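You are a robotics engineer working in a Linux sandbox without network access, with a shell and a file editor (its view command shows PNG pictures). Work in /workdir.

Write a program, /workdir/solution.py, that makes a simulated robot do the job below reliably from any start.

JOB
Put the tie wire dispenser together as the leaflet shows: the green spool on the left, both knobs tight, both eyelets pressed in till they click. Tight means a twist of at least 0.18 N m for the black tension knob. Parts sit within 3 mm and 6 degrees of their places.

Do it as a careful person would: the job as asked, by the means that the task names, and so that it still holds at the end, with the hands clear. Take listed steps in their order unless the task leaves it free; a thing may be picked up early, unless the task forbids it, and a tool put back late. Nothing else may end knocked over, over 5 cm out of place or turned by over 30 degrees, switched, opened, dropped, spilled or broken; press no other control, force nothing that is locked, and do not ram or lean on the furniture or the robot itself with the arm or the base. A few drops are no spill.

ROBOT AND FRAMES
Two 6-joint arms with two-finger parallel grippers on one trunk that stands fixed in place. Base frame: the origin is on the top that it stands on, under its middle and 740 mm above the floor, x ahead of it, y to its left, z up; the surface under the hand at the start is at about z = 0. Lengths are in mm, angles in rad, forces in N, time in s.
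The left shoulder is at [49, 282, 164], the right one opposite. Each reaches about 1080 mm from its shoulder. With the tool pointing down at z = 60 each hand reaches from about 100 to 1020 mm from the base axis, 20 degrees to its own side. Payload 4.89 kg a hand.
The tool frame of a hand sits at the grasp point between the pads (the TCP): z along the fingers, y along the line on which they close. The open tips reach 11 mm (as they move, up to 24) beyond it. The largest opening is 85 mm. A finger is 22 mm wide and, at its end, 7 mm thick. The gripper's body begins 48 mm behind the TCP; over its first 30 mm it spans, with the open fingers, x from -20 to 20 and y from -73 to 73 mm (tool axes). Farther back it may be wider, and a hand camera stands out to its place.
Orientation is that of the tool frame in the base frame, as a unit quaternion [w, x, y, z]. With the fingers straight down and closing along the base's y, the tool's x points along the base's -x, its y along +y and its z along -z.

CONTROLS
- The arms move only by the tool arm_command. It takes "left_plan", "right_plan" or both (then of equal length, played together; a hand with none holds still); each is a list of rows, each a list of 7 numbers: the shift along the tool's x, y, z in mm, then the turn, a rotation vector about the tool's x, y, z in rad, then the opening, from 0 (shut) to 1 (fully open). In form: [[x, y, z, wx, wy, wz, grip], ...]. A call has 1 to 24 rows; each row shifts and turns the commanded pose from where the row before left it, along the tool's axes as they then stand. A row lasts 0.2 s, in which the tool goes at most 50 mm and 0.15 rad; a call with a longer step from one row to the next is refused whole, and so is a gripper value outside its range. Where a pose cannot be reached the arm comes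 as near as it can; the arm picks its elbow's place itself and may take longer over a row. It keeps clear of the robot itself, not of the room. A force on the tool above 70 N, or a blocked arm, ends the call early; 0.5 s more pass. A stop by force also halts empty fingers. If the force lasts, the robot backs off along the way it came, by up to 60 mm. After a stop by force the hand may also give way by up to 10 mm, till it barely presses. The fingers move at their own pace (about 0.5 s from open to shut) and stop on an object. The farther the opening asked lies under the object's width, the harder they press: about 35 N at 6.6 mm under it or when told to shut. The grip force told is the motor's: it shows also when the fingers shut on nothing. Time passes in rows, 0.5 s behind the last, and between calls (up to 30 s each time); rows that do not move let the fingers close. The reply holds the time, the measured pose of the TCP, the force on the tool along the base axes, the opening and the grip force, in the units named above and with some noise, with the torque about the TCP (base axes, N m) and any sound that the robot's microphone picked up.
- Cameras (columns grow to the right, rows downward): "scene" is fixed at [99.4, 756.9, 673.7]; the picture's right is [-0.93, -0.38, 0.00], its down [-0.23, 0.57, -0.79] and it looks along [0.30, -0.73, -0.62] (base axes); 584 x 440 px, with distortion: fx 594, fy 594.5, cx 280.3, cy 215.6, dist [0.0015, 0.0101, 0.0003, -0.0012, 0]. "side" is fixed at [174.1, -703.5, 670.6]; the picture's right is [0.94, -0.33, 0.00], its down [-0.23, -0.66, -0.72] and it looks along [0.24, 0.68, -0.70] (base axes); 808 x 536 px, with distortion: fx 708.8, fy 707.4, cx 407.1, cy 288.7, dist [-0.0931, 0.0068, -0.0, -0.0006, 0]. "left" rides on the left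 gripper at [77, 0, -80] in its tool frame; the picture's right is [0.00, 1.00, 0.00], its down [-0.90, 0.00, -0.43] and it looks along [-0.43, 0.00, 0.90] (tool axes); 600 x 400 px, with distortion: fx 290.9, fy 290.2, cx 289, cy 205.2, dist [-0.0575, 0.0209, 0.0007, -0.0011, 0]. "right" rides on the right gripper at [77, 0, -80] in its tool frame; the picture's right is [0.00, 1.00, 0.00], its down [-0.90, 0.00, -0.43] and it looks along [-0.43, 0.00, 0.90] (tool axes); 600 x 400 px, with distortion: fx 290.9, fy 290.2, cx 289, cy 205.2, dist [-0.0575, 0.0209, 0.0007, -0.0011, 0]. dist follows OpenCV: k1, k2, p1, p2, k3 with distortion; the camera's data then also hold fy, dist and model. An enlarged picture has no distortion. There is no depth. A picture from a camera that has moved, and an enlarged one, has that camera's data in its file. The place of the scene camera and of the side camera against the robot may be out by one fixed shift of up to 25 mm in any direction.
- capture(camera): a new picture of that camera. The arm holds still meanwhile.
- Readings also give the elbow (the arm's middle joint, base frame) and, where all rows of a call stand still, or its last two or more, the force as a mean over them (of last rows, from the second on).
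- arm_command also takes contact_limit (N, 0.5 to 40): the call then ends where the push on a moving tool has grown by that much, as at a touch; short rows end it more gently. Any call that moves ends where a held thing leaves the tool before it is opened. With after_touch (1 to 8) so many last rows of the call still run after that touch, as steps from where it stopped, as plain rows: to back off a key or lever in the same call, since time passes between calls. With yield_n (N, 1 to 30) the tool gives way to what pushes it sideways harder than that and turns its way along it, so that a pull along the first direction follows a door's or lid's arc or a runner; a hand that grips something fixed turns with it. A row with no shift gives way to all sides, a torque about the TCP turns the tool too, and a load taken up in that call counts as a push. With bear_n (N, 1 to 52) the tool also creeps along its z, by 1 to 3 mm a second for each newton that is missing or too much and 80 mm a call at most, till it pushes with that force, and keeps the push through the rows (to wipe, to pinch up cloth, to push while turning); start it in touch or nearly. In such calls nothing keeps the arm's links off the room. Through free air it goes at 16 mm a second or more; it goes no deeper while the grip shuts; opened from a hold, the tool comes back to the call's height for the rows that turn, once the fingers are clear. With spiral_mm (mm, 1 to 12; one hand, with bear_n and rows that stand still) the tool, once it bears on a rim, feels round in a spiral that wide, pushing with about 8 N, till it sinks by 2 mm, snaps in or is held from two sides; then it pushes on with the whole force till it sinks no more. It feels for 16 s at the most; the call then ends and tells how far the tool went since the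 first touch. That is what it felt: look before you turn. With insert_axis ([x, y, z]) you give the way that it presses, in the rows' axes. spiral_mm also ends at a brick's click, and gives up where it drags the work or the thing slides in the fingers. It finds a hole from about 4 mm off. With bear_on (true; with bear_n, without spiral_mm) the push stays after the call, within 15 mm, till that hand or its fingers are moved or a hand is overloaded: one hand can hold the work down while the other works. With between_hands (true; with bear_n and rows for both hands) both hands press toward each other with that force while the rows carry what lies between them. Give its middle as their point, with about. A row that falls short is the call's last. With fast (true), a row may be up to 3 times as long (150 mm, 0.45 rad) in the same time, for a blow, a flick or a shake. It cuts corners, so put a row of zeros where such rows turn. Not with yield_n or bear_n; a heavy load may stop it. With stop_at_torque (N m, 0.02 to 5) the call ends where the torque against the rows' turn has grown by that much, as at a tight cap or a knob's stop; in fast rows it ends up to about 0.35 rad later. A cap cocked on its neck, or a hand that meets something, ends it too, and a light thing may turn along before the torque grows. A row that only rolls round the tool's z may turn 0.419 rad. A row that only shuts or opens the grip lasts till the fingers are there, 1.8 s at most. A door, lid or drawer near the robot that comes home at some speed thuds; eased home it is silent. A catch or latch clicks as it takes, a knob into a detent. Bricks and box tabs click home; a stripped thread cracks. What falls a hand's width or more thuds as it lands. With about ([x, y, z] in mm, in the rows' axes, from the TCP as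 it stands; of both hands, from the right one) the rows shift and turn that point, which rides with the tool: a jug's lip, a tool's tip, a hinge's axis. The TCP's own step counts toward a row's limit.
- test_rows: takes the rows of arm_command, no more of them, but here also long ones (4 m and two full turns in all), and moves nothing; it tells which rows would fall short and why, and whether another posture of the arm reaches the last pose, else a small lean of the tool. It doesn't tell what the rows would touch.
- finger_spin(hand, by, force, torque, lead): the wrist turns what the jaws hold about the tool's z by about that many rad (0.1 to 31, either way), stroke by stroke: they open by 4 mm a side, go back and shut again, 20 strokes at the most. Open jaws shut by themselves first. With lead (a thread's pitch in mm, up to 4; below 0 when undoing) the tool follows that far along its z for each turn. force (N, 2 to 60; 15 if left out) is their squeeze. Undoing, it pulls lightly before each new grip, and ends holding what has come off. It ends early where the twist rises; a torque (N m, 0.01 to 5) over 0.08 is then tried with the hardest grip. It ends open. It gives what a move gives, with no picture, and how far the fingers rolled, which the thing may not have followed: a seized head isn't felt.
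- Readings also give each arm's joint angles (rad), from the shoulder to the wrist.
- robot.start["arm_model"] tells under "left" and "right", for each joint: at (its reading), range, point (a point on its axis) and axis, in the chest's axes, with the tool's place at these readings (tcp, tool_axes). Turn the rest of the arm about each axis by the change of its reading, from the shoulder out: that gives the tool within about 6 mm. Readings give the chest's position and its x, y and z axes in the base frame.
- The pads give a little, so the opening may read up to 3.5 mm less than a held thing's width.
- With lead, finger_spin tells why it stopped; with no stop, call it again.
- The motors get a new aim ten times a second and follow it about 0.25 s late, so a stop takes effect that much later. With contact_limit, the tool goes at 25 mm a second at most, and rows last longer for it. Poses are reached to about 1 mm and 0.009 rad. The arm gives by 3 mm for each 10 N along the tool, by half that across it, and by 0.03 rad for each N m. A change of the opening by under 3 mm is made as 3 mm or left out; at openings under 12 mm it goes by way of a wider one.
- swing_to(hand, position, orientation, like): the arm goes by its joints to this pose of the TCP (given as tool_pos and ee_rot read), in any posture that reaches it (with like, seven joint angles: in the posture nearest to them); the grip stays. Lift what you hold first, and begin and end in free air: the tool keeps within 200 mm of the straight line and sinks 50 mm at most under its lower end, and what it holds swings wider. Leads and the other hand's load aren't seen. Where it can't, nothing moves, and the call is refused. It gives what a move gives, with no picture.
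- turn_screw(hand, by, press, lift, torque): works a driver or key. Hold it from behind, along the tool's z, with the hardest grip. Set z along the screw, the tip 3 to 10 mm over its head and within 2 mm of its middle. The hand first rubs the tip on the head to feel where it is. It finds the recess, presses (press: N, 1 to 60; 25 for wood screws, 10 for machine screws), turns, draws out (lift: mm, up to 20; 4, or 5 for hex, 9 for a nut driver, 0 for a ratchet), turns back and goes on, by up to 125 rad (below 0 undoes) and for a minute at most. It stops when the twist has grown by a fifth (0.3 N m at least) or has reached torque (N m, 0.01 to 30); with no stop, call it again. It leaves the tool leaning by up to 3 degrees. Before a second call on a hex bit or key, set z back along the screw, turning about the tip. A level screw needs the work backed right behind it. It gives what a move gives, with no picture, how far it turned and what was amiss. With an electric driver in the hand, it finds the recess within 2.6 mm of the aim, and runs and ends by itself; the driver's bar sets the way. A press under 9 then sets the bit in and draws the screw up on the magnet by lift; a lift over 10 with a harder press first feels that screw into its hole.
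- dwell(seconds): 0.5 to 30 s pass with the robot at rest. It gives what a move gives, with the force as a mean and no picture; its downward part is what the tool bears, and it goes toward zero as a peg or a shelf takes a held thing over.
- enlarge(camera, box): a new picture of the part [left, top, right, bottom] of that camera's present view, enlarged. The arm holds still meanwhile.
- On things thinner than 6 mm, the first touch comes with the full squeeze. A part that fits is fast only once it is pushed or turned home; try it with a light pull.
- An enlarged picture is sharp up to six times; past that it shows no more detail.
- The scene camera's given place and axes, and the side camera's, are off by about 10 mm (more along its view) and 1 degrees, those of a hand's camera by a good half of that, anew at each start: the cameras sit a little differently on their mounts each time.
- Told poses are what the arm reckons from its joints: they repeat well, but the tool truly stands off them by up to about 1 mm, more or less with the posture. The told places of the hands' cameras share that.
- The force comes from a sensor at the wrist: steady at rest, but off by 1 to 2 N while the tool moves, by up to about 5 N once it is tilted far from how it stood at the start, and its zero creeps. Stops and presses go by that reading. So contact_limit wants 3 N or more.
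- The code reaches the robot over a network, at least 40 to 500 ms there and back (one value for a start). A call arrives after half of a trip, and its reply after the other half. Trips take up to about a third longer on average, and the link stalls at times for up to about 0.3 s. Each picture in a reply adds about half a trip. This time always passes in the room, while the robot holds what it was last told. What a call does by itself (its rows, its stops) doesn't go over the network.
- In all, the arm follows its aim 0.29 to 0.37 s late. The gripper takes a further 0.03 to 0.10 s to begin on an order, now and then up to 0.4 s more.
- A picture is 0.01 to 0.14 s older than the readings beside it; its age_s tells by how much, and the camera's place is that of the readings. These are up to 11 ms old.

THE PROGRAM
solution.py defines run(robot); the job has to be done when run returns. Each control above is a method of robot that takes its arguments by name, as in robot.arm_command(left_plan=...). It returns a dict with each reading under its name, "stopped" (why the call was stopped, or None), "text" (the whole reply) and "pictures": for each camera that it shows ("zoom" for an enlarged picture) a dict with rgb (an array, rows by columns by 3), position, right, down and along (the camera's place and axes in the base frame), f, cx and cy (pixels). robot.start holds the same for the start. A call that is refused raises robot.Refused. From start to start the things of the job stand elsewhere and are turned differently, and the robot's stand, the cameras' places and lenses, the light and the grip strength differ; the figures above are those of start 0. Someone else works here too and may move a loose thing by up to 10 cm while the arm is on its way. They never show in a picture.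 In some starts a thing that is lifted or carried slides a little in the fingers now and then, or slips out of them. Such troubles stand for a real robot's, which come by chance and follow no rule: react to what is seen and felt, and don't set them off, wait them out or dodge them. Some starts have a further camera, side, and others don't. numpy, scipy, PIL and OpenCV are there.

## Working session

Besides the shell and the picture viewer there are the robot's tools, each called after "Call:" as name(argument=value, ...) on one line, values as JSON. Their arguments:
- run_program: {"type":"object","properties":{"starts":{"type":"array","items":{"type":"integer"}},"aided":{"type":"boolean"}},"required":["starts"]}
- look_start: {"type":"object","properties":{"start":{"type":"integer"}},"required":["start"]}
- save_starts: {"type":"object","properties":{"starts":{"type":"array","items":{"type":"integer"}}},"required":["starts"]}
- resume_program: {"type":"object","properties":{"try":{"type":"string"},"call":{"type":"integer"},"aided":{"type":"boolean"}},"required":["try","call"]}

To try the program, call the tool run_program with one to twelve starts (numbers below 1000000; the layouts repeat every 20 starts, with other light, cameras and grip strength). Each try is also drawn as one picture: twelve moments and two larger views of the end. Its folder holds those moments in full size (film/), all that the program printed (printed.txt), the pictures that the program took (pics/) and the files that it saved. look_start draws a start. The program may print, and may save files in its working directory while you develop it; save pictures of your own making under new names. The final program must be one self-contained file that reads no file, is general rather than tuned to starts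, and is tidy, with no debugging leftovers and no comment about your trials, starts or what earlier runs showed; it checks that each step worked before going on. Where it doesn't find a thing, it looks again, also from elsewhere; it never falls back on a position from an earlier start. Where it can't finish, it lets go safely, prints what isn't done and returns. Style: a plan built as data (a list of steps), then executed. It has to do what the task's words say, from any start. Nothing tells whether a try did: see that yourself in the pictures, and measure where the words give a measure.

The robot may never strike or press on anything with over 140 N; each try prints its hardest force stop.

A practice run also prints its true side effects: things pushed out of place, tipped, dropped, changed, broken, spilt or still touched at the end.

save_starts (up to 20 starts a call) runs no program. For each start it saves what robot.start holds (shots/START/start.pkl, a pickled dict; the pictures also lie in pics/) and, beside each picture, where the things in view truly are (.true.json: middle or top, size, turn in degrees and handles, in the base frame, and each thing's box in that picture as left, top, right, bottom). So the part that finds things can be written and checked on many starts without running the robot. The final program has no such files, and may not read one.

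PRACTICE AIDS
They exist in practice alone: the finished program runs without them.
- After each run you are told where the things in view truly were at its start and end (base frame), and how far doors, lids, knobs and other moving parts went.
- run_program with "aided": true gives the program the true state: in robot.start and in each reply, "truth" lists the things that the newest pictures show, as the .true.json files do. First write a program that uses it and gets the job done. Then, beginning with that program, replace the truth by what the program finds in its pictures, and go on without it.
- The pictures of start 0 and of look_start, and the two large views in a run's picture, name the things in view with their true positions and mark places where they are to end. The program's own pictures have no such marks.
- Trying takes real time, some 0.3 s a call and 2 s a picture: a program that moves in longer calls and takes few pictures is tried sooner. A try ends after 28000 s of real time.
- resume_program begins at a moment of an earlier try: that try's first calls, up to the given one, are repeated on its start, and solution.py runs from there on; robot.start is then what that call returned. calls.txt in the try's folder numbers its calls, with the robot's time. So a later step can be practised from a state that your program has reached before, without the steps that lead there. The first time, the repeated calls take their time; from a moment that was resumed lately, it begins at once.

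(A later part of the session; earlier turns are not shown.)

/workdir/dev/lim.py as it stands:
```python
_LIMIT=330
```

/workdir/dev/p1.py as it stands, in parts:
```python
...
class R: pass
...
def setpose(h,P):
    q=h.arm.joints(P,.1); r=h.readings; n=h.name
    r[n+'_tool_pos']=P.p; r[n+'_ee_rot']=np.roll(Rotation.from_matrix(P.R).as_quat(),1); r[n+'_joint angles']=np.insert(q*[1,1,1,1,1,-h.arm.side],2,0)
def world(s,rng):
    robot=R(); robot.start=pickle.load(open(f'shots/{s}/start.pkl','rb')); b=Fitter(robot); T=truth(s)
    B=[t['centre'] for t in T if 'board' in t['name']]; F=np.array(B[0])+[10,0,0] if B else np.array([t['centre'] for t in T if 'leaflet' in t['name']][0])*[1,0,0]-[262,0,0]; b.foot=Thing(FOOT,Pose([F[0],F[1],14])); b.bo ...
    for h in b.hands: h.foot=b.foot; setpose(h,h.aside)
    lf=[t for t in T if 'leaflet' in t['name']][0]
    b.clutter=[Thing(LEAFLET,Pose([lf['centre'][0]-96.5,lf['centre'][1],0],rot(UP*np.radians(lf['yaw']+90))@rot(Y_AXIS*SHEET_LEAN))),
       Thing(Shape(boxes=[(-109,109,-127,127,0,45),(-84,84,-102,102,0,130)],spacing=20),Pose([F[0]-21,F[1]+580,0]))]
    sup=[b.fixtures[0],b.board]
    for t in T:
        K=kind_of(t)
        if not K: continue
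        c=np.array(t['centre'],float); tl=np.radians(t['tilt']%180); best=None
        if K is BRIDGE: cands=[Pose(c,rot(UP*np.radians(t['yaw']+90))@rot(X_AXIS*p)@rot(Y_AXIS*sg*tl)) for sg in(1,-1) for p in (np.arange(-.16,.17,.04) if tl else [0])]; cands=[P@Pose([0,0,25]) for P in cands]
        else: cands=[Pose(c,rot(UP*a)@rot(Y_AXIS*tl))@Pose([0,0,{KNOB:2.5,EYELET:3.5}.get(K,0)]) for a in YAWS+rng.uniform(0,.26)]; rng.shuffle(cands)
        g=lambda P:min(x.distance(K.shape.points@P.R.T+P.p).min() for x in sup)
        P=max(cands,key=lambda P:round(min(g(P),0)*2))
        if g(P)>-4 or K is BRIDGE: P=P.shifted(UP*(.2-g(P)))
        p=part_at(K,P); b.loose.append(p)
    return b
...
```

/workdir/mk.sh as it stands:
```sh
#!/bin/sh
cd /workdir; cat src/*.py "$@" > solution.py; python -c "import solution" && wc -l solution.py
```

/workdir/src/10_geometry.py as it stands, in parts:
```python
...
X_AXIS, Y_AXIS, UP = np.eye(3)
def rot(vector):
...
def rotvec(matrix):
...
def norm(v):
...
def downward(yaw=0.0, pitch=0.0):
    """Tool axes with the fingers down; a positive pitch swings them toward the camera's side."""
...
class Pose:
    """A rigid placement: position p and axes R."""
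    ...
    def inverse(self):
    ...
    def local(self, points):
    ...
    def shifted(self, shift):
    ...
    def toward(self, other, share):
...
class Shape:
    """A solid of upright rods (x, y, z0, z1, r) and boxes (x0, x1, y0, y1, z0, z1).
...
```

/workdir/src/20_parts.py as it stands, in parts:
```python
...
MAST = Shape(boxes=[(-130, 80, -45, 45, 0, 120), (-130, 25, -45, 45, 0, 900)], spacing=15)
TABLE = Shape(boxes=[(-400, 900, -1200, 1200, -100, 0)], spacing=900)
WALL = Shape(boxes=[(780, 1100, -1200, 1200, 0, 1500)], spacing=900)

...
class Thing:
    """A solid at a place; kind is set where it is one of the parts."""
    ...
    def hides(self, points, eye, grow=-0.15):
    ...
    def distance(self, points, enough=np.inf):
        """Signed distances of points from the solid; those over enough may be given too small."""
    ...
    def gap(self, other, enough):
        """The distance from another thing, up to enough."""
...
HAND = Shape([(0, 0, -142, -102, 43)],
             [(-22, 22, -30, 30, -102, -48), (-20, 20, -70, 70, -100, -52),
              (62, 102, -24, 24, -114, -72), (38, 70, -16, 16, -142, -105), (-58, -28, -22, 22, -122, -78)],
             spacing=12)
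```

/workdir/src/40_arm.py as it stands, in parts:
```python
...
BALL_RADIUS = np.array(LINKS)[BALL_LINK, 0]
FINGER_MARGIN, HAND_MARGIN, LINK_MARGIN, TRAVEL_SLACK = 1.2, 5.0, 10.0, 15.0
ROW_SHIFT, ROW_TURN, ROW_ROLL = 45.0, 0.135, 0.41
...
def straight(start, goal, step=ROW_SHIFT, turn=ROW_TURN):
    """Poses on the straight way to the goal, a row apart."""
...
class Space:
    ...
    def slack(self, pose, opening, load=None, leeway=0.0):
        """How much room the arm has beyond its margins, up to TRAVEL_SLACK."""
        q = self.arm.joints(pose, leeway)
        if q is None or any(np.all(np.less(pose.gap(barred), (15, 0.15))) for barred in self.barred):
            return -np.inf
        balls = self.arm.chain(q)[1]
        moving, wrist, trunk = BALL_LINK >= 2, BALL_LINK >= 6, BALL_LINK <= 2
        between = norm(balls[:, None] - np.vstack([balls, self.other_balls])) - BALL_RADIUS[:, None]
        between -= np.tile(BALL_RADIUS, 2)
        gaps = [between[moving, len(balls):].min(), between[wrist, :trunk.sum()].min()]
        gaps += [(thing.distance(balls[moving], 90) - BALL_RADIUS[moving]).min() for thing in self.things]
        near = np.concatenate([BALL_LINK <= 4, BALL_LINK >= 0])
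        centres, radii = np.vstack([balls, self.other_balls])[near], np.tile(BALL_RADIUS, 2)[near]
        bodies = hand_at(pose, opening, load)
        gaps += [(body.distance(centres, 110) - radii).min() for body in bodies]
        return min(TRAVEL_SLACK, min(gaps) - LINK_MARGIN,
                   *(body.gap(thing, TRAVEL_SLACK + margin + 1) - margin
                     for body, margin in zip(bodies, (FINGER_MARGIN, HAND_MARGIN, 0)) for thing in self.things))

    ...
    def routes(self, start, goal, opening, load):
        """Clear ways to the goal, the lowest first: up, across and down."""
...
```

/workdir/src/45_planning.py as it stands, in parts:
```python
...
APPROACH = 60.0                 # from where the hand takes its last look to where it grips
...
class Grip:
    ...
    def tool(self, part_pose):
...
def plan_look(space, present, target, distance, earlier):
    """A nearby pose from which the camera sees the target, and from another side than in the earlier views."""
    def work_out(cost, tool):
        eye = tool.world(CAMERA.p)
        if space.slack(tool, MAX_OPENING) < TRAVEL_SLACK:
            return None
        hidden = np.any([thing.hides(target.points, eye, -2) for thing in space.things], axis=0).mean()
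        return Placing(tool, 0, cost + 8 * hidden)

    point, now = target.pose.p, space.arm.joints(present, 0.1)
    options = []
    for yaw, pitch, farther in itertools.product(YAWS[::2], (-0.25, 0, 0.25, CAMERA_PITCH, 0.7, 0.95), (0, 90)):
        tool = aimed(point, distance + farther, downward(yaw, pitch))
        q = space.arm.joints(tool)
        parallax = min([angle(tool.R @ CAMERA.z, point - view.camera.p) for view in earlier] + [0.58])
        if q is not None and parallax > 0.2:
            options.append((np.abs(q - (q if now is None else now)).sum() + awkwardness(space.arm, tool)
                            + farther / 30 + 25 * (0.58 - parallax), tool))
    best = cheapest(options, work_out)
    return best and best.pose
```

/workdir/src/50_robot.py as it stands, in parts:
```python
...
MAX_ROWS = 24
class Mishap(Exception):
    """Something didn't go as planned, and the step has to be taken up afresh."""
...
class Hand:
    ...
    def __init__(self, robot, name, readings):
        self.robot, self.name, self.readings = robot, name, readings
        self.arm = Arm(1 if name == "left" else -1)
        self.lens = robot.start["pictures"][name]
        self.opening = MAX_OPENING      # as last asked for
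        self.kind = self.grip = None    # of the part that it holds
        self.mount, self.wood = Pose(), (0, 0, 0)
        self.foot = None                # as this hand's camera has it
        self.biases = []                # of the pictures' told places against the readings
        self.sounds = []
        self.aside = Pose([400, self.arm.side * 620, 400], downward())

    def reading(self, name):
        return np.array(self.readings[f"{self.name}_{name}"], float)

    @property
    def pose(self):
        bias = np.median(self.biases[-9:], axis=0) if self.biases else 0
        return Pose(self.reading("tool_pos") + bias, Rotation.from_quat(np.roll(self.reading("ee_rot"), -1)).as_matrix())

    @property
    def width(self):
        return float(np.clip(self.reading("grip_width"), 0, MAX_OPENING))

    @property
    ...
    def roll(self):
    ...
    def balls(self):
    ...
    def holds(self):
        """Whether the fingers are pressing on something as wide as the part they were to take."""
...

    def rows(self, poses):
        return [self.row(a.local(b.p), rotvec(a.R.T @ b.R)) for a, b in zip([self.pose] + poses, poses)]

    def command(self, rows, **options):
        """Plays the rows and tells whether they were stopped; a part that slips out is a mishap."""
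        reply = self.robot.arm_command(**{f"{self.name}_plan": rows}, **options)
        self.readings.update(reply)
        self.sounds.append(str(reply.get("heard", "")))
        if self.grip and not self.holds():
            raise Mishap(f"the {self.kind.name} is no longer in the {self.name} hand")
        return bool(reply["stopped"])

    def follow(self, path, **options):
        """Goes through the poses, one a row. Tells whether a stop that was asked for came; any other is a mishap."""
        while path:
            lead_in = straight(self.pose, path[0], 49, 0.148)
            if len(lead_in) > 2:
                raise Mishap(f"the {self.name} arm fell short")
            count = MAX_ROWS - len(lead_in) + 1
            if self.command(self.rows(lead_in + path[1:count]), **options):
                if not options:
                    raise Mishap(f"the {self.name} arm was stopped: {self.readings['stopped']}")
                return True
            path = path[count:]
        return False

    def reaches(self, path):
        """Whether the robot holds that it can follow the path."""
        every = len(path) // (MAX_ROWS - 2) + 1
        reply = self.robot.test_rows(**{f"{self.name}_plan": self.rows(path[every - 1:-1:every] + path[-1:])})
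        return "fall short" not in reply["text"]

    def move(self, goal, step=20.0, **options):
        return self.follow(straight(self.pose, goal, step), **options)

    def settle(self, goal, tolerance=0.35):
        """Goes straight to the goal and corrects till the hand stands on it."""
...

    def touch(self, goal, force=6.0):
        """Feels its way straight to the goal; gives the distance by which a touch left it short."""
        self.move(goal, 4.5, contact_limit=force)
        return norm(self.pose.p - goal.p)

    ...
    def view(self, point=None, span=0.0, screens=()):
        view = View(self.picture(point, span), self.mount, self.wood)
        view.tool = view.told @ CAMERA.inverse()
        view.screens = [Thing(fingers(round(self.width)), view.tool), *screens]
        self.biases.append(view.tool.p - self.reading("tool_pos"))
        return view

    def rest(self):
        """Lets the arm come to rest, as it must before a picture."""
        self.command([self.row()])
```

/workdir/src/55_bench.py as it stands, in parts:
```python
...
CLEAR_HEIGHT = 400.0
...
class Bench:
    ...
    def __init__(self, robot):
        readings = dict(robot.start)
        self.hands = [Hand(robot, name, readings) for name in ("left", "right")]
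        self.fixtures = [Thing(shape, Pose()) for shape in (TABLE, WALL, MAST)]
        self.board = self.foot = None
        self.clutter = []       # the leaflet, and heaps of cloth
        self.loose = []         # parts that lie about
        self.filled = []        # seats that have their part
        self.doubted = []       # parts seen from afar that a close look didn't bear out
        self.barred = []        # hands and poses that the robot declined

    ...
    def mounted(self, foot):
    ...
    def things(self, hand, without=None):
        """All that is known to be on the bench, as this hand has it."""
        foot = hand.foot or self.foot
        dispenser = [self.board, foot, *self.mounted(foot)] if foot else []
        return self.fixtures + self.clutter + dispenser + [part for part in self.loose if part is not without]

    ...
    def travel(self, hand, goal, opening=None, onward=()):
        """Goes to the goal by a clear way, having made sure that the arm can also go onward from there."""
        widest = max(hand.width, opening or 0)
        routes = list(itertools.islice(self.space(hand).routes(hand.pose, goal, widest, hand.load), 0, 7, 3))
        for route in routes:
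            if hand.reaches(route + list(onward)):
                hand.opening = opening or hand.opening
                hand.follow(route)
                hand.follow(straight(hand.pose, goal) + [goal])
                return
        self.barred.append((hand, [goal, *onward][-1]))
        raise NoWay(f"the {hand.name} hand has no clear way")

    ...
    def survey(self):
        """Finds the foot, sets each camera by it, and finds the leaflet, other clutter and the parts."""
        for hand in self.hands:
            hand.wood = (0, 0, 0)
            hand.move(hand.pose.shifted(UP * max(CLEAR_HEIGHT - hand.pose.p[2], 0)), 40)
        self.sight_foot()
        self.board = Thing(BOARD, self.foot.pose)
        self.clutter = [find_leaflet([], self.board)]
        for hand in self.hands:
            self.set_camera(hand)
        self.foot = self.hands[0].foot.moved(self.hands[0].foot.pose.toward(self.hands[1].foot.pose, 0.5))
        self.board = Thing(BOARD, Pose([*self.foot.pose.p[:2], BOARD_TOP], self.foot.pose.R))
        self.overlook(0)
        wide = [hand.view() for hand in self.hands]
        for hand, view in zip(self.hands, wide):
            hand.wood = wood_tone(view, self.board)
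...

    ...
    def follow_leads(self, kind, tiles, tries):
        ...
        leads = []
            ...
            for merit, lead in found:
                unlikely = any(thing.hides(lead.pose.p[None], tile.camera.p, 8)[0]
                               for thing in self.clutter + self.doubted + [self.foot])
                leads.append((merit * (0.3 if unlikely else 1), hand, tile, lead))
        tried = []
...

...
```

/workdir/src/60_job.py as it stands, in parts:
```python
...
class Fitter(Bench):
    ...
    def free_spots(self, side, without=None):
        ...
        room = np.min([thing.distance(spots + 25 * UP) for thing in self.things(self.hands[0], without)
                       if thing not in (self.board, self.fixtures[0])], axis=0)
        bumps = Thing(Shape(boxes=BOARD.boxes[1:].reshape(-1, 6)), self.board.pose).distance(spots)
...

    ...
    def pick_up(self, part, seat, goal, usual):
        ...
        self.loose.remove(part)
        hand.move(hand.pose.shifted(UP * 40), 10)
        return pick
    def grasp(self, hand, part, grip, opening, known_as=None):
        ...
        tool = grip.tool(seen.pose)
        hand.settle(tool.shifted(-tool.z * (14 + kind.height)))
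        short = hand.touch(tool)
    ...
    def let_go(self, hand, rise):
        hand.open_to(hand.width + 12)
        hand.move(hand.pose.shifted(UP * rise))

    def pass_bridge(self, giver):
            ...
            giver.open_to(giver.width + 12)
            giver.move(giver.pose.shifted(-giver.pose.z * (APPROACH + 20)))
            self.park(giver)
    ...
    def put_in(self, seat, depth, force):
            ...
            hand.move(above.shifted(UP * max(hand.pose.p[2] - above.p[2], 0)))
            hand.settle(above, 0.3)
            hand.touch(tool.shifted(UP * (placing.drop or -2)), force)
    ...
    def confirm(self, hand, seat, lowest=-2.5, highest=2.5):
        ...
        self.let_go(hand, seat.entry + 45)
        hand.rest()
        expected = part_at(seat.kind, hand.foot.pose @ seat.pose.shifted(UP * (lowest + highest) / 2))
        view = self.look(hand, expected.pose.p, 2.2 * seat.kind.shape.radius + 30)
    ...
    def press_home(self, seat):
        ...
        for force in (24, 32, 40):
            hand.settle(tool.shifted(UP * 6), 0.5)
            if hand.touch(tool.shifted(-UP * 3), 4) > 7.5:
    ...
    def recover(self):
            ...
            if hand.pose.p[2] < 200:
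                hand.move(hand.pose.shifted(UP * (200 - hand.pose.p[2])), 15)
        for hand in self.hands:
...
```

```bash
cd /workdir && python - <<'EOF'
def sub(f,a,b,n=1):
    s=open(f).read(); assert s.count(a)>=1,(f,a); open(f,'w').write(s.replace(a,b) if n==0 else s.replace(a,b,n))
def between(f,a,b,new):
    s=open(f).read(); i=s.index(a); j=s.index(b,i) if b else len(s); open(f,'w').write(s[:i]+new+s[j:])
f='src/50_robot.py'
between(f,'''        self.biases = []''','''    @property
    def width''','''        self.sounds = []
        self.aside = Pose([370, self.arm.side * 560, 400], downward())
        self.bias = np.zeros(3)         # of the pictures' told places against the readings
        self.aim = self.pose            # the commanded pose, as reckoned from the rows
        self.agreed = 1                 # calls on end whose readings bore that reckoning out

    def reading(self, name):
        return np.array(self.readings[f"{self.name}_{name}"], float)

    @property
    def pose(self):
        axes = Rotation.from_quat(np.roll(self.reading("ee_rot"), -1)).as_matrix()
        return Pose(self.reading("tool_pos") + self.bias, axes)

''')
between(f,'''    def rows(self''','''    def reaches''','''    def rows(self, poses):
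        return [self.row(a.local(b.p), rotvec(a.R.T @ b.R)) for a, b in zip([self.aim] + poses, poses)]

    def command(self, rows, **options):
        """Plays the rows and tells whether they were stopped; a part that slips out is a mishap."""
        reply = self.robot.arm_command(**{f"{self.name}_plan": rows}, **options)
        self.readings.update(reply)
        self.sounds.append(str(reply.get("heard", "")))
        for row in rows:
            self.aim = self.aim @ Pose(row[:3], rot(row[3:6]))
        astray = reply["stopped"] or np.any(np.greater(self.aim.gap(self.pose), (1.6, 0.02)))
        self.agreed = 1 if astray else self.agreed + 1
        self.aim = self.aim.toward(self.pose, max(1 / self.agreed, 0.25))
        if self.grip and not self.holds():
            raise Mishap(f"the {self.kind.name} is no longer in the {self.name} hand")
        return bool(reply["stopped"])

    def follow(self, path, **options):
        """Goes through the poses, one a row. Tells whether a stop that was asked for came; any other is a mishap."""
        while path:
            lead_in = straight(self.aim, path[0], 49, 0.148)
            if len(lead_in) > 2:
                raise Mishap(f"the {self.name} arm fell short")
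            count = MAX_ROWS - len(lead_in) + 1
            if self.command(self.rows(lead_in + path[1:count]), **options):
                if not options:
                    raise Mishap(f"the {self.name} arm was stopped: {self.readings['stopped']}")
                return True
            path = path[count:]
        return False

''')
between(f,'''    def move(self''','''    def touch''','''    def move(self, goal, step=20.0):
        """Goes straight to the goal, and makes sure that it is there."""
        for _ in range(3):
            self.follow(straight(self.aim, goal, step))
            if self.agreed > 1:
                return
        if norm(self.pose.p - goal.p) > 4:
            raise Mishap(f"the {self.name} arm can't get to its place")

    def rise(self, height, step=20.0):
        self.follow(straight(self.aim, self.aim.shifted(UP * height), step) + [self.aim.shifted(UP * height)])

''')
sub(f,'self.move(goal, 4.5, contact_limit=force)','self.follow(straight(self.aim, goal, 4.5), contact_limit=force)')
sub(f,'''        self.biases.append(view.tool.p - self.reading("tool_pos"))
''','''        shift = 0.3 * (view.tool.p - self.pose.p)
        self.bias, self.aim = self.bias + shift, self.aim.shifted(shift)
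''')
between(f,'''
    def rest(self''',None,'')
f='src/55_bench.py'
sub(f,'routes(hand.pose, goal','routes(hand.aim, goal')
sub(f,'''                hand.follow(route)
                hand.follow(straight(hand.pose, goal) + [goal])
''','''                hand.follow(route + [goal])
''')
sub(f,'''            hand.move(hand.pose.shifted(UP * max(CLEAR_HEIGHT - hand.pose.p[2], 0)), 40)''','''            hand.rise(max(CLEAR_HEIGHT - hand.pose.p[2], 0), 40)''')
sub(f,'''        self.fixtures = [Thing(shape, Pose()) for shape in (TABLE, WALL, MAST)]''','''        self.table, self.mast = Thing(TABLE, Pose()), Thing(MAST, Pose())''')
sub(f,'''        dispenser = [self.board, foot, *self.mounted(foot)] if foot else []
        return self.fixtures + self.clutter + dispenser + [part for part in self.loose if part is not without]''','''        dispenser = [Thing(WALL, self.board.pose), self.board, foot, *self.mounted(foot)] if foot else []
        loose = [part for part in self.loose if part is not without]
        return [self.table, self.mast] + self.clutter + dispenser + loose''')
sub(f,'self.fixtures[0]','self.table',0)
sub(f,'''                unlikely = any(thing.hides(lead.pose.p[None], tile.camera.p, 8)[0]
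                               for thing in self.clutter + self.doubted + [self.foot])
''','''                others = [self.foot, self.mast, Thing(ARM_BASES, Pose()), *self.clutter, *self.doubted, *tile.screens]
                unlikely = any(thing.hides(lead.pose.p[None], tile.camera.p, 8)[0] for thing in others)
''')
f='src/20_parts.py'
sub(f,'WALL = Shape(boxes=[(780, 1100, -1200, 1200, 0, 1500)], spacing=900)','''WALL = Shape(boxes=[(380, 700, -1200, 1200, 0, 1500)], spacing=900)
ARM_BASES = Shape([(60, y, 0, 20, 80) for y in (-420, 420)])''')
f='src/40_arm.py'
sub(f,'''        gaps += [(thing.distance(balls[moving], 90) - BALL_RADIUS[moving]).min() for thing in self.things]''','''        gaps += [(thing.distance(balls[moving], 100) - BALL_RADIUS[moving]).min() - JOINT_CAP for thing in self.things]''')
sub(f,'FINGER_MARGIN, HAND','JOINT_CAP = 14.0                                # by how much a joint\'s housing stands out of its ball\nFINGER_MARGIN, HAND')
f='src/45_planning.py'
sub(f,'CAMERA_PITCH, 0.7, 0.95)','CAMERA_PITCH, 0.7)')
f='src/60_job.py'
sub(f,'self.fixtures[0]','self.table',0)
sub(f,'hand.move(hand.pose.shifted(UP * 40), 10)','hand.rise(40, 10)')
sub(f,'hand.move(hand.pose.shifted(UP * rise))','hand.rise(rise)')
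sub(f,'        hand.rest()\n','')
sub(f,'hand.settle(above, 0.3)','hand.move(above)')
sub(f,'hand.settle(tool.shifted(UP * 6), 0.5)','hand.move(tool.shifted(UP * 6))')
sub(f,'hand.settle(','hand.move(',0)
sub(f,'hand.move(hand.pose.shifted(UP * (200 - hand.pose.p[2])), 15)','hand.rise(200 - hand.pose.p[2], 15)')
sub(f,'giver.move(giver.pose.shifted(-giver.pose.z * (APPROACH + 20)))','giver.move(giver.aim.shifted(-giver.aim.z * (APPROACH + 20)))')
sub('dev/p1.py','b.fixtures[0]','b.table')
sub('dev/p1.py',"r[n+'_tool_pos']=P.p;","h.aim=P; r[n+'_tool_pos']=P.p;")
EOF
grep -n "settle\|fixtures\|biases" src/*.py; sed -n '/def start_thread/,/def clear_hands/p' src/60_job.py
```

```text
src/35_finding.py:115:def bar_leads(view, fixtures):
src/35_finding.py:118:    unknown = cv2.erode(shown.astype(np.uint8), np.ones((5, 5))).astype(bool) & ~near_edges(fixtures, view, 7)
    def start_thread(self, seat):
        """Sets a knob on its stud and turns it till a light pull shows that the thread has taken."""
        hand, tool = self.put_in(seat, -2.5, 5)
        stud = Pose((tool @ hand.grip.held).p)
        about_stud = stud.inverse() @ hand.pose
        for _ in range(2):
            hand.follow([stud @ Pose(R=rot(-UP * turn)) @ about_stud for turn in np.arange(1, 20) * ROW_TURN], bear_n=5)
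            about_stud = stud.inverse() @ hand.pose
        hand.command([hand.row(-UP @ hand.pose.R * 2)] * 2 + [hand.row()] * 3)
        if hand.reading("ft_force")[2] > -3.5:
            raise Mishap("the knob's thread hasn't taken")
        hand.open_to(hand.width + 12)
        self.confirm(hand, seat, -2.5, seat.entry + 2.5)

    def tighten(self, seat):
        """Turns a started knob, stroke by stroke, till the twist at the wrist shows it tight."""
        loose, firm = KNOB.width + 12, KNOB.width - 5
        hand, tool = self.stand_over(seat, WOUND_BACK, loose, 75)
        tool = tool.shifted(UP * (tip(KNOB.width) - 2.5))
        hand.move(tool.shifted(UP * 22))
        if hand.touch(tool) > 3:
            raise Mishap("the fingers don't pass the knob")
        turned, bearing = 0.0, False
        while turned < 3 * FREE_RUN:
            rate = 0.04 if bearing else 0.13 if turned > FREE_RUN else 0.4
            hand.command([hand.row()] * 2)
            idle, start = hand.reading("ft_torque")[2], hand.roll
            hand.opening = 0 if bearing else firm
            stroke = [hand.row(UP * rate * THREAD_PITCH / (2 * np.pi), UP * rate)] * min(int(STROKE / rate), MAX_ROWS - 1)
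            stopped = hand.command([hand.row()] + stroke, stop_at_torque=TIGHT if bearing else 0.11)
            twist = hand.reading("ft_torque")[2] - idle
            if abs(hand.width - KNOB.width) > 3:
                raise Mishap("the fingers don't find the knob")
            if bearing and stopped and twist >= ENOUGH:
                return self.let_go(hand, 45)
            turned, bearing = turned + hand.roll - start, stopped or twist > 0.11
            hand.opening = loose
            count = int((hand.roll - WOUND_BACK) / ROW_ROLL) + 1
            hand.command([hand.row(), hand.row(hand.pose.local(tool.p))]
                         + [hand.row(turn=UP * (WOUND_BACK - hand.roll) / count)] * count)
        raise Mishap("the knob doesn't get tight")

    def press_home(self, seat):
        """Presses an eyelet with the shut fingertips till it clicks."""
        hand, tool = self.stand_over(seat, self.last_hand.roll, EYELET.width + 12, 70)
        hand.open_to(0)
        tool = tool.shifted(UP * (EYELET.height / 2 + tip(0)))
        for force in (24, 32, 40):
            hand.move(tool.shifted(UP * 6))
            if hand.touch(tool.shifted(-UP * 3), 4) > 7.5:
                raise Mishap("the eyelet stands too high to be pressed")
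            hand.sounds.clear()
            hand.command([hand.row()] * 8, bear_n=force)
            hand.move(tool.shifted(UP * 10), 5)
            if any("snap" in sound or "click" in sound for sound in hand.sounds):
                return hand.move(tool.shifted(UP * 50))
        raise Mishap("the eyelet doesn't click")

    def clear_hands(self, _=None):
```

```bash
cd /workdir && python - <<'EOF'
def sub(f,a,b,n=1):
    s=open(f).read(); assert s.count(a)>=1,(f,a); open(f,'w').write(s.replace(a,b) if n==0 else s.replace(a,b,n))
f='src/60_job.py'
sub(f,'''        about_stud = stud.inverse() @ hand.pose
        for _ in range(2):
            hand.follow([stud @ Pose(R=rot(-UP * turn)) @ about_stud for turn in np.arange(1, 20) * ROW_TURN], bear_n=5)
            about_stud = stud.inverse() @ hand.pose
''','''        for _ in range(2):
            about_stud = stud.inverse() @ hand.aim
            hand.follow([stud @ Pose(R=rot(-UP * turn)) @ about_stud for turn in np.arange(1, 20) * ROW_TURN], bear_n=5)
''')
sub(f,'hand.row(hand.pose.local(tool.p))','hand.row(hand.aim.local(tool.p))')
EOF
echo "_LIMIT=1300" > dev/lim.py; ./mk.sh dev/hook.py dev/lim.py; python dev/p1.py 3 2>&1 | tail -3
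```

```text
1958 solution.py
3 left brake pad    [122. 246.   4.] tilt 0   tau 29 lean 29 gc 0.9 play 18 cost 2.1 drop 3 direct 2.0s
3 right knob starte [ 154. -221.   16.] tilt 59   tau 45 lean 18 gc 0.2 play 18 cost 5.6 drop 0 stage 0.8s
3 rows 475 cpu 8
```

Call:
run_program(starts=[1,19,7,0,11,2], aided=true)

```text
start 1: the program ran to its end; ended at 737 s after 551 calls; force stops 0; side effects: none; picture: runs/013_start1/film.png
truly, at the start (base frame, mm): wire guide bridge middle [514.0, -344.0, 29.0], turned 72.0 degrees; cork brake pad middle [205.0, 300.0, 14.0], turned 60.0 degrees; green wire spool middle [496.0, 434.0, 39.0], turned -180.0 degrees; blue thrust collar middle [194.0, 170.0, 6.0], turned -32.0 degrees; cork brake pad middle [232.0, 35.0, 19.0], turned -111.0 degrees; bare wire spool middle [466.0, 230.0, 39.0], turned -70.0 degrees; blue thrust collar middle [344.0, 410.0, 20.0], turned -69.0 degrees; black tension knob middle [262.0, -189.0, 22.0], turned -34.0 degrees; white guide eyelet middle [312.0, -131.0, 23.0], turned 66.0 degrees; black tension knob middle [294.0, -266.0, 22.0], turned 151.0 degrees; white guide eyelet middle [407.0, -295.0, 23.0], turned 77.0 degrees; tie wire leaflet middle [642.0, 74.0, 133.0], turned -90.0 degrees; red dispenser foot middle [375.0, 30.0, 62.0], turned -90.0 degrees; tie wire work board middle [365.0, 30.0, 14.0], turned -90.0 degrees; orange work t-shirt middle [354.0, 608.0, 40.0], its own corners (two of the hem, then the upper outer ends) [[357.0, 726.0, 7.0], [365.0, 590.0, 1.0], [247.0, 707.0, 5.0], [420.0, 687.0, 1.0]], the middle of its top edge [334.0, 479.0, 10.0], 13% lying open
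truly, at the end (base frame, mm): wire guide bridge middle [514.0, -344.0, 29.0], turned 72.0 degrees; cork brake pad middle [403.0, -17.0, 34.0], turned 39.0 degrees; green wire spool middle [403.0, 79.0, 64.0], turned 126.0 degrees; blue thrust collar middle [402.0, 79.0, 95.0], turned -51.0 degrees; cork brake pad middle [403.0, 78.0, 34.0], turned -89.0 degrees; bare wire spool middle [403.0, -17.0, 64.0], turned -111.0 degrees; blue thrust collar middle [402.0, -17.0, 95.0], turned -141.0 degrees; black tension knob middle [293.0, -250.0, 22.0], turned 0.0 degrees; white guide eyelet middle [312.0, -131.0, 23.0], turned 66.0 degrees; black tension knob middle [402.0, 79.0, 114.0], turned 134.0 degrees; white guide eyelet middle [407.0, -295.0, 23.0], turned 77.0 degrees; orange work t-shirt middle [354.0, 608.0, 40.0], its own corners (two of the hem, then the upper outer ends) [[357.0, 726.0, 7.0], [365.0, 590.0, 1.0], [247.0, 707.0, 5.0], [420.0, 687.0, 1.0]], the middle of its top edge [334.0, 479.0, 10.0], 13% lying open
295 left knob started: the knob's thread hasn't taken
297 left knob started: the tension knob is no longer in the right hand
360 left knob started: the tension knob doesn't go in
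427 left knob started: the right arm can't get to its place
501 left knob started: the tension knob doesn't go in
574 left knob started: the tension knob doesn't go in
645 left knob started: the knob's thread hasn't taken
718 left knob started: the tension knob doesn't go in
737 Not done: left knob started, left knob tight, right knob started, right knob tight, guide bridge, left eyelet set in, left eyelet clicked home, right eyelet set in, right eyelet clicked home

start 19: the program ran to its end; ended at 824 s after 597 calls; force stops 0; side effects: none; picture: runs/013_start19/film.png
truly, at the start (base frame, mm): wire guide bridge middle [465.0, -260.0, 43.0], turned -90.0 degrees; cork brake pad middle [302.0, 370.0, 19.0], turned -5.0 degrees; green wire spool middle [468.0, 408.0, 39.0], turned 29.0 degrees; blue thrust collar middle [218.0, 291.0, 20.0], turned -17.0 degrees; cork brake pad middle [172.0, -15.0, 5.0], turned -159.0 degrees; bare wire spool middle [488.0, 183.0, 39.0], turned -79.0 degrees; blue thrust collar middle [185.0, 220.0, 6.0], turned -88.0 degrees; black tension knob middle [240.0, -220.0, 22.0], turned 167.0 degrees; white guide eyelet middle [408.0, -245.0, 23.0], turned 16.0 degrees; black tension knob middle [229.0, -287.0, 22.0], turned -33.0 degrees; white guide eyelet middle [399.0, -347.0, 23.0], turned -128.0 degrees; tie wire leaflet middle [643.0, 11.0, 133.0], turned -87.0 degrees; red dispenser foot middle [375.0, 30.0, 62.0], turned -90.0 degrees; tie wire work board middle [365.0, 30.0, 14.0], turned -90.0 degrees
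truly, at the end (base frame, mm): wire guide bridge middle [465.0, -260.0, 43.0], turned -90.0 degrees; cork brake pad middle [402.0, 79.0, 34.0], turned -61.0 degrees; green wire spool middle [402.0, 79.0, 64.0], turned -19.0 degrees; blue thrust collar middle [402.0, -17.0, 95.0], turned -45.0 degrees; cork brake pad middle [402.0, -17.0, 34.0], turned 76.0 degrees; bare wire spool middle [403.0, -17.0, 64.0], turned -118.0 degrees; blue thrust collar middle [402.0, 79.0, 95.0], turned -89.0 degrees; black tension knob middle [311.0, -190.0, 22.0], turned 136.0 degrees; white guide eyelet middle [408.0, -245.0, 23.0], turned 16.0 degrees; black tension knob middle [402.0, 79.0, 114.0], turned -63.0 degrees; white guide eyelet middle [399.0, -347.0, 23.0], turned -128.0 degrees; orange work t-shirt middle [354.0, 608.0, 40.0], its own corners (two of the hem, then the upper outer ends) [[356.0, 726.0, 7.0], [365.0, 590.0, 1.0], [247.0, 707.0, 5.0], [420.0, 687.0, 1.0]], the middle of its top edge [334.0, 480.0, 10.0], 13% lying open
355 left knob started: the knob's thread hasn't taken
357 left knob started: the tension knob is no longer in the right hand
424 left knob started: the knob's thread hasn't taken
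496 left knob started: the tension knob doesn't go in
572 left knob started: the tension knob doesn't go in
648 left knob started: the tension knob doesn't go in
722 left knob started: the tension knob doesn't go in
804 left knob started: the tension knob doesn't go in
824 Not done: left knob started, left knob tight, right knob started, right knob tight, guide bridge, left eyelet set in, left eyelet clicked home, right eyelet set in, right eyelet clicked home

start 7: the program ran to its end; ended at 653 s after 525 calls; force stops 0; side effects: none; picture: runs/013_start7/film.png
truly, at the start (base frame, mm): wire guide bridge middle [291.0, -416.0, 16.0], turned -33.0 degrees; cork brake pad middle [271.0, 103.0, 19.0], turned 2.0 degrees; green wire spool middle [430.0, 388.0, 39.0], turned -15.0 degrees; blue thrust collar middle [183.0, 353.0, 6.0], turned -26.0 degrees; cork brake pad middle [317.0, 254.0, 19.0], turned -136.0 degrees; bare wire spool middle [425.0, 248.0, 39.0], turned 47.0 degrees; blue thrust collar middle [218.0, 293.0, 20.0], turned 161.0 degrees; black tension knob middle [250.0, -170.0, 22.0], turned 144.0 degrees; white guide eyelet middle [346.0, -186.0, 23.0], turned 39.0 degrees; black tension knob middle [224.0, -260.0, 22.0], turned 135.0 degrees; white guide eyelet middle [375.0, -290.0, 24.0], turned -90.0 degrees; tie wire leaflet middle [651.0, 6.0, 133.0], turned -89.0 degrees; red dispenser foot middle [375.0, 30.0, 62.0], turned -90.0 degrees; tie wire work board middle [365.0, 30.0, 14.0], turned -90.0 degrees
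truly, at the end (base frame, mm): wire guide bridge middle [291.0, -416.0, 16.0], turned -33.0 degrees; cork brake pad middle [409.0, 126.0, 39.0], turned -13.0 degrees; green wire spool middle [409.0, 127.0, 68.0], turned -62.0 degrees; blue thrust collar middle [405.0, 31.0, 99.0], turned -172.0 degrees; cork brake pad middle [406.0, 31.0, 38.0], turned -150.0 degrees; bare wire spool middle [405.0, 31.0, 68.0], turned 3.0 degrees; blue thrust collar middle [409.0, 127.0, 99.0], turned 153.0 degrees; black tension knob middle [275.0, -130.0, 22.0], turned 140.0 degrees; white guide eyelet middle [346.0, -186.0, 23.0], turned 39.0 degrees; black tension knob middle [409.0, 127.0, 119.0], turned 33.0 degrees; white guide eyelet middle [375.0, -290.0, 24.0], turned -90.0 degrees; orange work t-shirt middle [354.0, 608.0, 40.0], its own corners (two of the hem, then the upper outer ends) [[357.0, 726.0, 7.0], [365.0, 590.0, 1.0], [247.0, 707.0, 5.0], [420.0, 687.0, 1.0]], the middle of its top edge [334.0, 479.0, 10.0], 13% lying open
89 left brake pad: the fingers missed the brake pad
99 left brake pad: the brake pad isn't where it was seen
265 left thrust collar: the thrust collar is no longer in the left hand
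346 left knob started: the tension knob isn't where it was seen
413 left knob started: the knob's thread hasn't taken
416 left knob started: the tension knob is no longer in the right hand
480 left knob started: the dispenser can't be made out
518 left knob started: the dispenser can't be made out
555 left knob started: the dispenser can't be made out
595 left knob started: the dispenser can't be made out
634 left knob started: the dispenser can't be made out
653 Not done: left knob started, left knob tight, right knob started, right knob tight, guide bridge, left eyelet set in, left eyelet clicked home, right eyelet set in, right eyelet clicked home

start 0: the program ran to its end; ended at 603 s after 443 calls; force stops 1, the hardest at 70 N; side effects: none; picture: runs/013_start0/film.png
truly, at the start (base frame, mm): wire guide bridge middle [441.0, -330.0, 43.0], turned 173.0 degrees; cork brake pad middle [343.0, 210.0, 19.0], turned 18.0 degrees; green wire spool middle [469.0, 384.0, 39.0], turned 143.0 degrees; blue thrust collar middle [206.0, 305.0, 13.0], turned -90.0 degrees; cork brake pad middle [315.0, 297.0, 19.0], turned -16.0 degrees; bare wire spool middle [424.0, 212.0, 39.0], turned -23.0 degrees; blue thrust collar middle [267.0, 133.0, 20.0], turned 63.0 degrees; black tension knob middle [189.0, -202.0, 8.0], turned -110.0 degrees; white guide eyelet middle [413.0, -256.0, 23.0], turned -95.0 degrees; black tension knob middle [205.0, -318.0, 14.0], turned 121.0 degrees; white guide eyelet middle [323.0, -277.0, 23.0], turned 83.0 degrees; tie wire leaflet middle [633.0, 64.0, 133.0], turned -92.0 degrees; red dispenser foot middle [375.0, 30.0, 62.0], turned -90.0 degrees; tie wire work board middle [365.0, 30.0, 14.0], turned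 -90.0 degrees
truly, at the end (base frame, mm): wire guide bridge middle [441.0, -330.0, 43.0], turned 173.0 degrees; cork brake pad middle [402.0, 79.0, 37.0], turned -4.0 degrees; green wire spool middle [403.0, 78.0, 67.0], turned 103.0 degrees; blue thrust collar middle [403.0, 78.0, 98.0], turned -105.0 degrees; cork brake pad middle [402.0, -17.0, 35.0], turned -58.0 degrees; bare wire spool middle [403.0, -18.0, 65.0], turned -62.0 degrees; blue thrust collar middle [403.0, -19.0, 96.0], turned 56.0 degrees; black tension knob middle [403.0, 78.0, 118.0], turned 104.0 degrees; white guide eyelet middle [413.0, -256.0, 23.0], turned -95.0 degrees; black tension knob middle [311.0, -170.0, 22.0], turned 151.0 degrees; white guide eyelet middle [323.0, -277.0, 23.0], turned 83.0 degrees; orange work t-shirt middle [354.0, 608.0, 40.0], its own corners (two of the hem, then the upper outer ends) [[357.0, 726.0, 7.0], [365.0, 590.0, 1.0], [247.0, 707.0, 5.0], [420.0, 687.0, 1.0]], the middle of its top edge [334.0, 479.0, 10.0], 13% lying open
294 left knob started: the knob's thread hasn't taken
296 left knob started: the tension knob is no longer in the right hand
357 left knob started: the right arm can't get to its place
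404 left knob started: the right arm can't get to its place
452 left knob started: the right arm can't get to its place
497 left knob started: the right arm can't get to its place
538 left knob started: the right arm can't get to its place
584 left knob started: the right arm can't get to its place
603 Not done: left knob started, left knob tight, right knob started, right knob tight, guide bridge, left eyelet set in, left eyelet clicked home, right eyelet set in, right eyelet clicked home

start 11: the program ran to its end; ended at 1301 s after 829 calls; force stops 0; side effects: ties knob0 is still touched; picture: runs/013_start11/film.png
truly, at the start (base frame, mm): wire guide bridge middle [453.0, -336.0, 30.0], turned -155.0 degrees; cork brake pad middle [178.0, 376.0, 5.0], turned 175.0 degrees; green wire spool middle [443.0, 437.0, 39.0], turned -100.0 degrees; blue thrust collar middle [199.0, 120.0, 12.0], turned 100.0 degrees; cork brake pad middle [262.0, 26.0, 19.0], turned -61.0 degrees; bare wire spool middle [450.0, 240.0, 39.0], turned -90.0 degrees; blue thrust collar middle [170.0, 307.0, 6.0], turned -111.0 degrees; black tension knob middle [246.0, -182.0, 22.0], turned 123.0 degrees; white guide eyelet middle [376.0, -179.0, 23.0], turned -96.0 degrees; black tension knob middle [202.0, -312.0, 11.0], turned -106.0 degrees; white guide eyelet middle [407.0, -230.0, 23.0], turned -123.0 degrees; tie wire leaflet middle [647.0, 40.0, 133.0], turned -88.0 degrees; red dispenser foot middle [375.0, 30.0, 62.0], turned -90.0 degrees; tie wire work board middle [365.0, 30.0, 14.0], turned -90.0 degrees
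truly, at the end (base frame, mm): wire guide bridge middle [453.0, -336.0, 30.0], turned -155.0 degrees; cork brake pad middle [403.0, -13.0, 38.0], turned 151.0 degrees; green wire spool middle [400.0, 82.0, 69.0], turned -155.0 degrees; blue thrust collar middle [401.0, -15.0, 98.0], turned 62.0 degrees; cork brake pad middle [401.0, 82.0, 39.0], turned -41.0 degrees; bare wire spool middle [402.0, -14.0, 67.0], turned -128.0 degrees; blue thrust collar middle [400.0, 81.0, 100.0], turned -87.0 degrees; black tension knob middle [278.0, -204.0, 50.0], turned 128.0 degrees; white guide eyelet middle [376.0, -179.0, 23.0], turned -96.0 degrees; black tension knob middle [399.0, 81.0, 120.0], turned 90.0 degrees; white guide eyelet middle [407.0, -230.0, 23.0], turned -123.0 degrees; tie wire work board middle [365.0, 30.0, 14.0], turned -90.0 degrees; red dispenser foot middle [375.0, 33.0, 65.0], turned -89.0 degrees; orange work t-shirt middle [354.0, 608.0, 40.0], its own corners (two of the hem, then the upper outer ends) [[357.0, 726.0, 7.0], [365.0, 590.0, 1.0], [247.0, 707.0, 5.0], [420.0, 687.0, 1.0]], the middle of its top edge [334.0, 479.0, 10.0], 13% lying open; tie wire leaflet middle [647.0, 40.0, 133.0], turned -88.0 degrees
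355 left thrust collar: the thrust collar can't be had in a fit grip
499 left thrust collar: the thrust collar can't be had in a fit grip
642 left thrust collar: the thrust collar can't be had in a fit grip
784 left thrust collar: the thrust collar can't be had in a fit grip
926 left thrust collar: the thrust collar can't be had in a fit grip
1024 left thrust collar: the thrust collar is no longer in the left hand
1150 left knob started: the fingers missed the tension knob
1170 left knob started: the fingers missed the tension knob
1214 left knob started: the knob's thread hasn't taken
1216 left knob started: the tension knob is no longer in the right hand
1232 left knob started: the tension knob isn't where it was seen
1292 left knob started: the right arm can't get to its place
1301 dev time limit

start 2: the program ran to its end; ended at 1043 s after 591 calls; force stops 1, the hardest at 70 N; side effects: none; picture: runs/013_start2/film.png
truly, at the start (base frame, mm): wire guide bridge middle [435.0, -401.0, 27.0], turned -34.0 degrees; cork brake pad middle [192.0, 336.0, 19.0], turned 50.0 degrees; green wire spool middle [412.0, 284.0, 39.0], turned -14.0 degrees; blue thrust collar middle [314.0, 87.0, 20.0], turned 110.0 degrees; cork brake pad middle [303.0, 257.0, 19.0], turned -10.0 degrees; bare wire spool middle [422.0, 105.0, 39.0], turned -56.0 degrees; blue thrust collar middle [136.0, 211.0, 6.0], turned -145.0 degrees; black tension knob middle [137.0, -285.0, 8.0], turned 13.0 degrees; white guide eyelet middle [257.0, -265.0, 23.0], turned 123.0 degrees; black tension knob middle [180.0, -361.0, 22.0], turned -53.0 degrees; white guide eyelet middle [290.0, -416.0, 23.0], turned 143.0 degrees; tie wire leaflet middle [591.0, -89.0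, 133.0], turned -89.0 degrees; red dispenser foot middle [325.0, -70.0, 62.0], turned -90.0 degrees; tie wire work board middle [315.0, -70.0, 14.0], turned -90.0 degrees
truly, at the end (base frame, mm): wire guide bridge middle [436.0, -401.0, 26.0], turned -34.0 degrees; cork brake pad middle [352.0, -22.0, 34.0], turned 89.0 degrees; green wire spool middle [352.0, -22.0, 64.0], turned -38.0 degrees; cork brake pad middle [353.0, -117.0, 34.0], turned -53.0 degrees; bare wire spool middle [353.0, -118.0, 64.0], turned -79.0 degrees; blue thrust collar middle [353.0, -21.0, 95.0], turned -154.0 degrees; black tension knob middle [341.0, -251.0, 22.0], turned -4.0 degrees; white guide eyelet middle [257.0, -265.0, 23.0], turned 123.0 degrees; black tension knob middle [352.0, -22.0, 116.0], turned -19.0 degrees; white guide eyelet middle [290.0, -416.0, 23.0], turned 143.0 degrees; orange work t-shirt middle [304.0, 508.0, 40.0], its own corners (two of the hem, then the upper outer ends) [[307.0, 626.0, 7.0], [315.0, 490.0, 1.0], [197.0, 607.0, 5.0], [370.0, 587.0, 1.0]], the middle of its top edge [284.0, 379.0, 10.0], 13% lying open
197 green spool on the left: the green spool has been moved
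210 green spool on the left: the green spool isn't where it was seen
486 left knob started: the knob's thread hasn't taken
488 left knob started: the tension knob is no longer in the right hand
611 left knob started: the tension knob doesn't go in
707 left knob started: the tension knob doesn't go in
779 left knob started: the right arm can't get to its place
852 left knob started: the right arm can't get to its place
922 left knob started: the right arm can't get to its place
1019 left knob started: the right arm can't get to its place
1042 Not done: left knob started, left knob tight, right knob started, right knob tight, guide bridge, left eyelet set in, left eyelet clicked home, right eyelet set in, right eyelet clicked home
```

```bash
cd /workdir; for s in 1 19 0; do grep -v "^ *[0-9.]* *[!<] " runs/013_start$s/log.txt | grep -m1 -B15 -A4 "PRINT left knob started: the knob's thr" | cut -c1-210; echo; done
```

```text
 272.7    > carry right <goal [402.7  78.4 112.7]>
 272.7     > hover right <goal [402.7  78.4 112.7]>
 272.7      > travel right [380.4  65.5 156. ] z[-0.  0. -1.]
 278.9       c217 R 24  [389.2   4.9 157.1] F [ 0.2 -0.3  0.1] Tz 0.020 w 31.5 g 23.0 j6 -2.51   
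 280.5       c218 R 5  [379.3  65.  156. ] F [ 0.3 -0.6 -0.3] Tz 0.020 w 31.5 g 22.5 j6 -2.91   
 280.5     > measure_load right
 280.5      #057 fit_held <tension knob [379.5  65.3 136.9] z[-0.004 -0.001  1.   ]> -> <tension knob [379.3  64.8 137. ] z[-0.008 -0.003  1.   ]> m 0.84 err [ 0.3 -0.2  0.5] tilt 0/2  0.2s
 280.5    > measure_dispenser right <seat tension knob +48>
 280.5     #058 refit <thing [374.9  30.6  15.2] z[ 0. -0.  1.]> -> <thing [375.5  30.9  15.3] z[ 0. -0.  1.]> m 0.69   0.2s
 282.3    c221 R 2  [402.9  79.3 155.4] F [ 0.3  0.3 -0.8] Tz 0.010 w 31.5 g 23.0 j6 -2.92   
 283.2    c222 R 1  [403.   79.3 143.8] F [ 0.3  0.5 -0.1] Tz 0.020 w 31.5 g 22.3 j6 -2.92   
 284.5    c223 R 4 {'contact_limit': 5} [403.4  78.8 138.7] F [-0.2 -0.4  0.6] Tz 0.040 w 31.2 g 22.3 j6 -2.92  stopped in row 3 (right hand): the force on the tool changed by as much as was asked; the commande
 289.0   c224 R 19 {'bear_n': 5} [400.9  76.7 138.2] F [-3.9 -5.9  4.5] Tz 0.040 w 30.8 g 22.1 j6 -0.36   
 293.4   c225 R 19 {'bear_n': 5} [401.9  80.  137.7] F [-6.9 -8.1  4.9] Tz 0.030 w 30.8 g 21.8 j6 2.21   
 295.1   c226 R 5  [402.   80.  137.6] F [-8.7 -9.6 13.8] Tz 0.030 w 30.8 g 22.3 j6 2.21   
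 295.1  PRINT left knob started: the knob's thread hasn't taken
 295.1  > recover
 296.0   c227 L 1  [368.7 559.6 400.6] F [ 0.4  0.  -0.2] Tz 0.010 w 84.7 g 0.0 j6 -0.83   
 297.3   c228 R 6  [403.2  81.6 177.9] F [-0.1  0.1 -0.7] Tz 0.010 w 21.3 g 0.0 j6 2.21  stopped in row 4 (right hand): the held thing left the tool; the commanded pose is now the measured one 
 297.3  PRINT left knob started: the tension knob is no longer in the right hand

 331.3    > carry right <goal [402.   77.9 113. ]>
 331.3     > hover right <goal [402.   77.9 113. ]>
 331.3      > travel right [377.1  70.9 156.3] z[-0. -0. -1.]
 337.8       c254 R 24  [383.9  41.  168.2] F [ 0.5 -0.2 -0.5] Tz -0.010 w 30.8 g 20.7 j6 -2.32   
 339.6       c255 R 5  [376.2  71.2 156.7] F [ 0.4  0.1 -0.4] Tz 0.000 w 30.8 g 21.3 j6 -2.65   
 339.6     > measure_load right
 339.6      #066 fit_held <tension knob [376.4  71.  137.4] z[-0.003 -0.005  1.   ]> -> <tension knob [376.   70.8 137.8] z[-0.    -0.004  1.   ]> m 0.92 err [-1.  -0.2  0.2] tilt 0/1  0.2s
 339.6    > measure_dispenser right <seat tension knob +48>
 339.6     #067 refit <thing [375.2  30.3  15.4] z[0. 0. 1.]> -> <thing [375.7  30.3  15.4] z[0. 0. 1.]> m 0.65   0.2s
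 341.6    c258 R 2  [403.2  78.6 156.9] F [ 0.   0.  -0.7] Tz -0.010 w 30.8 g 20.8 j6 -2.67   
 342.5    c259 R 1  [402.5  78.7 143.4] F [ 0.4  0.  -0.2] Tz 0.000 w 30.8 g 20.9 j6 -2.67   
 343.7    c260 R 4 {'contact_limit': 5} [401.8  78.4 138.2] F [-1.6 -0.8 -3.6] Tz -0.010 w 30.8 g 20.5 j6 -2.67  stopped in row 3 (right hand): the force on the tool changed by as much as was asked; the command
 348.3   c261 R 19 {'bear_n': 5} [402.4  78.6 137.5] F [-8.8 -7.9  4. ] Tz 0.030 w 30.8 g 20.7 j6 -0.12   
 352.9   c262 R 19 {'bear_n': 5} [402.5  78.5 136.8] F [-10.5 -11.1   2.8] Tz 0.030 w 30.8 g 20.4 j6 2.45   
 354.6   c263 R 5  [402.6  78.6 136.7] F [-11.7 -12.5  11.6] Tz 0.040 w 30.8 g 21.4 j6 2.45   
 354.6  PRINT left knob started: the knob's thread hasn't taken
 354.6  > recover
 355.5   c264 L 1  [369.2 558.9 400.6] F [ 0.7 -0.2  0.2] Tz 0.000 w 85.0 g 0.1 j6 -0.83   
 356.8   c265 R 6  [405.   81.9 180.9] F [ 0.1 -0.3 -0.5] Tz -0.010 w 21.8 g 0.0 j6 2.45  stopped in row 4 (right hand): the held thing left the tool; the commanded pose is now the measured one 
 356.8  PRINT left knob started: the tension knob is no longer in the right hand

 271.8    > carry right <goal [402.   78.2 112. ]>
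 271.8     > hover right <goal [402.   78.2 112. ]>
 271.8      > travel right [377.3  70.9 155.4] z[-0.  0. -1.]
 278.0       c216 R 24  [368.6  45.9 156.9] F [ 0.3 -0.1  1. ] Tz 0.020 w 32.0 g 33.3 j6 -2.43   
 279.3       c217 R 3  [377.6  70.8 154.4] F [0.7 0.2 0.4] Tz 0.020 w 32.0 g 33.6 j6 -2.66   
 279.3     > measure_load right
 279.3      #056 fit_held <tension knob [377.7  70.5 135.1] z[0.002 0.    1.   ]> -> <tension knob [376.8  69.7 135.3] z[-0.017 -0.005  1.   ]> m 0.91 err [-0.2 -0.3 -0.3] tilt 1/0  0.2s
 279.3    > measure_dispenser right <seat tension knob +48>
 279.3     #057 refit <thing [375.   29.8  14.4] z[ 0. -0.  1.]> -> <thing [375.6  30.2  14.5] z[ 0. -0.  1.]> m 0.68   0.2s
 281.1    c220 R 2  [404.3  78.5 154.3] F [0.1 0.2 0.5] Tz 0.010 w 32.0 g 33.3 j6 -2.69   
 282.1    c221 R 1  [404.9  78.7 142.4] F [ 0.  -0.3  0.6] Tz 0.030 w 32.0 g 33.7 j6 -2.69   
 283.3    c222 R 4 {'contact_limit': 5} [404.2  78.9 138.1] F [-2.  -0.5 -0.5] Tz 0.020 w 32.0 g 33.4 j6 -2.68  stopped in row 3 (right hand): the force on the tool changed by as much as was asked; the commande
 287.8   c223 R 19 {'bear_n': 5} [401.4  76.9 137.6] F [-6.3 -6.3  3.7] Tz 0.060 w 32.0 g 34.0 j6 -0.12   
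 292.3   c224 R 19 {'bear_n': 5} [402.9  80.  137.1] F [-11.7  -6.1   4.7] Tz 0.030 w 32.0 g 34.0 j6 2.45   
 294.1   c225 R 5  [402.9  80.1 137.1] F [-10.6  -6.5  13.7] Tz 0.010 w 32.0 g 33.6 j6 2.45   
 294.1  PRINT left knob started: the knob's thread hasn't taken
 294.1  > recover
 294.9   c226 L 1  [372.7 559.  401. ] F [ 0.3 -0.4 -1.1] Tz -0.010 w 85.2 g 0.2 j6 -0.82   
 296.4   c227 R 6  [405.2  80.7 188.6] F [0.3 0.  0.8] Tz -0.010 w 21.2 g 0.0 j6 2.45  stopped in row 5 (right hand): the held thing left the tool; the commanded pose is now the measured one 
 296.4  PRINT left knob started: the tension knob is no longer in the right hand
```

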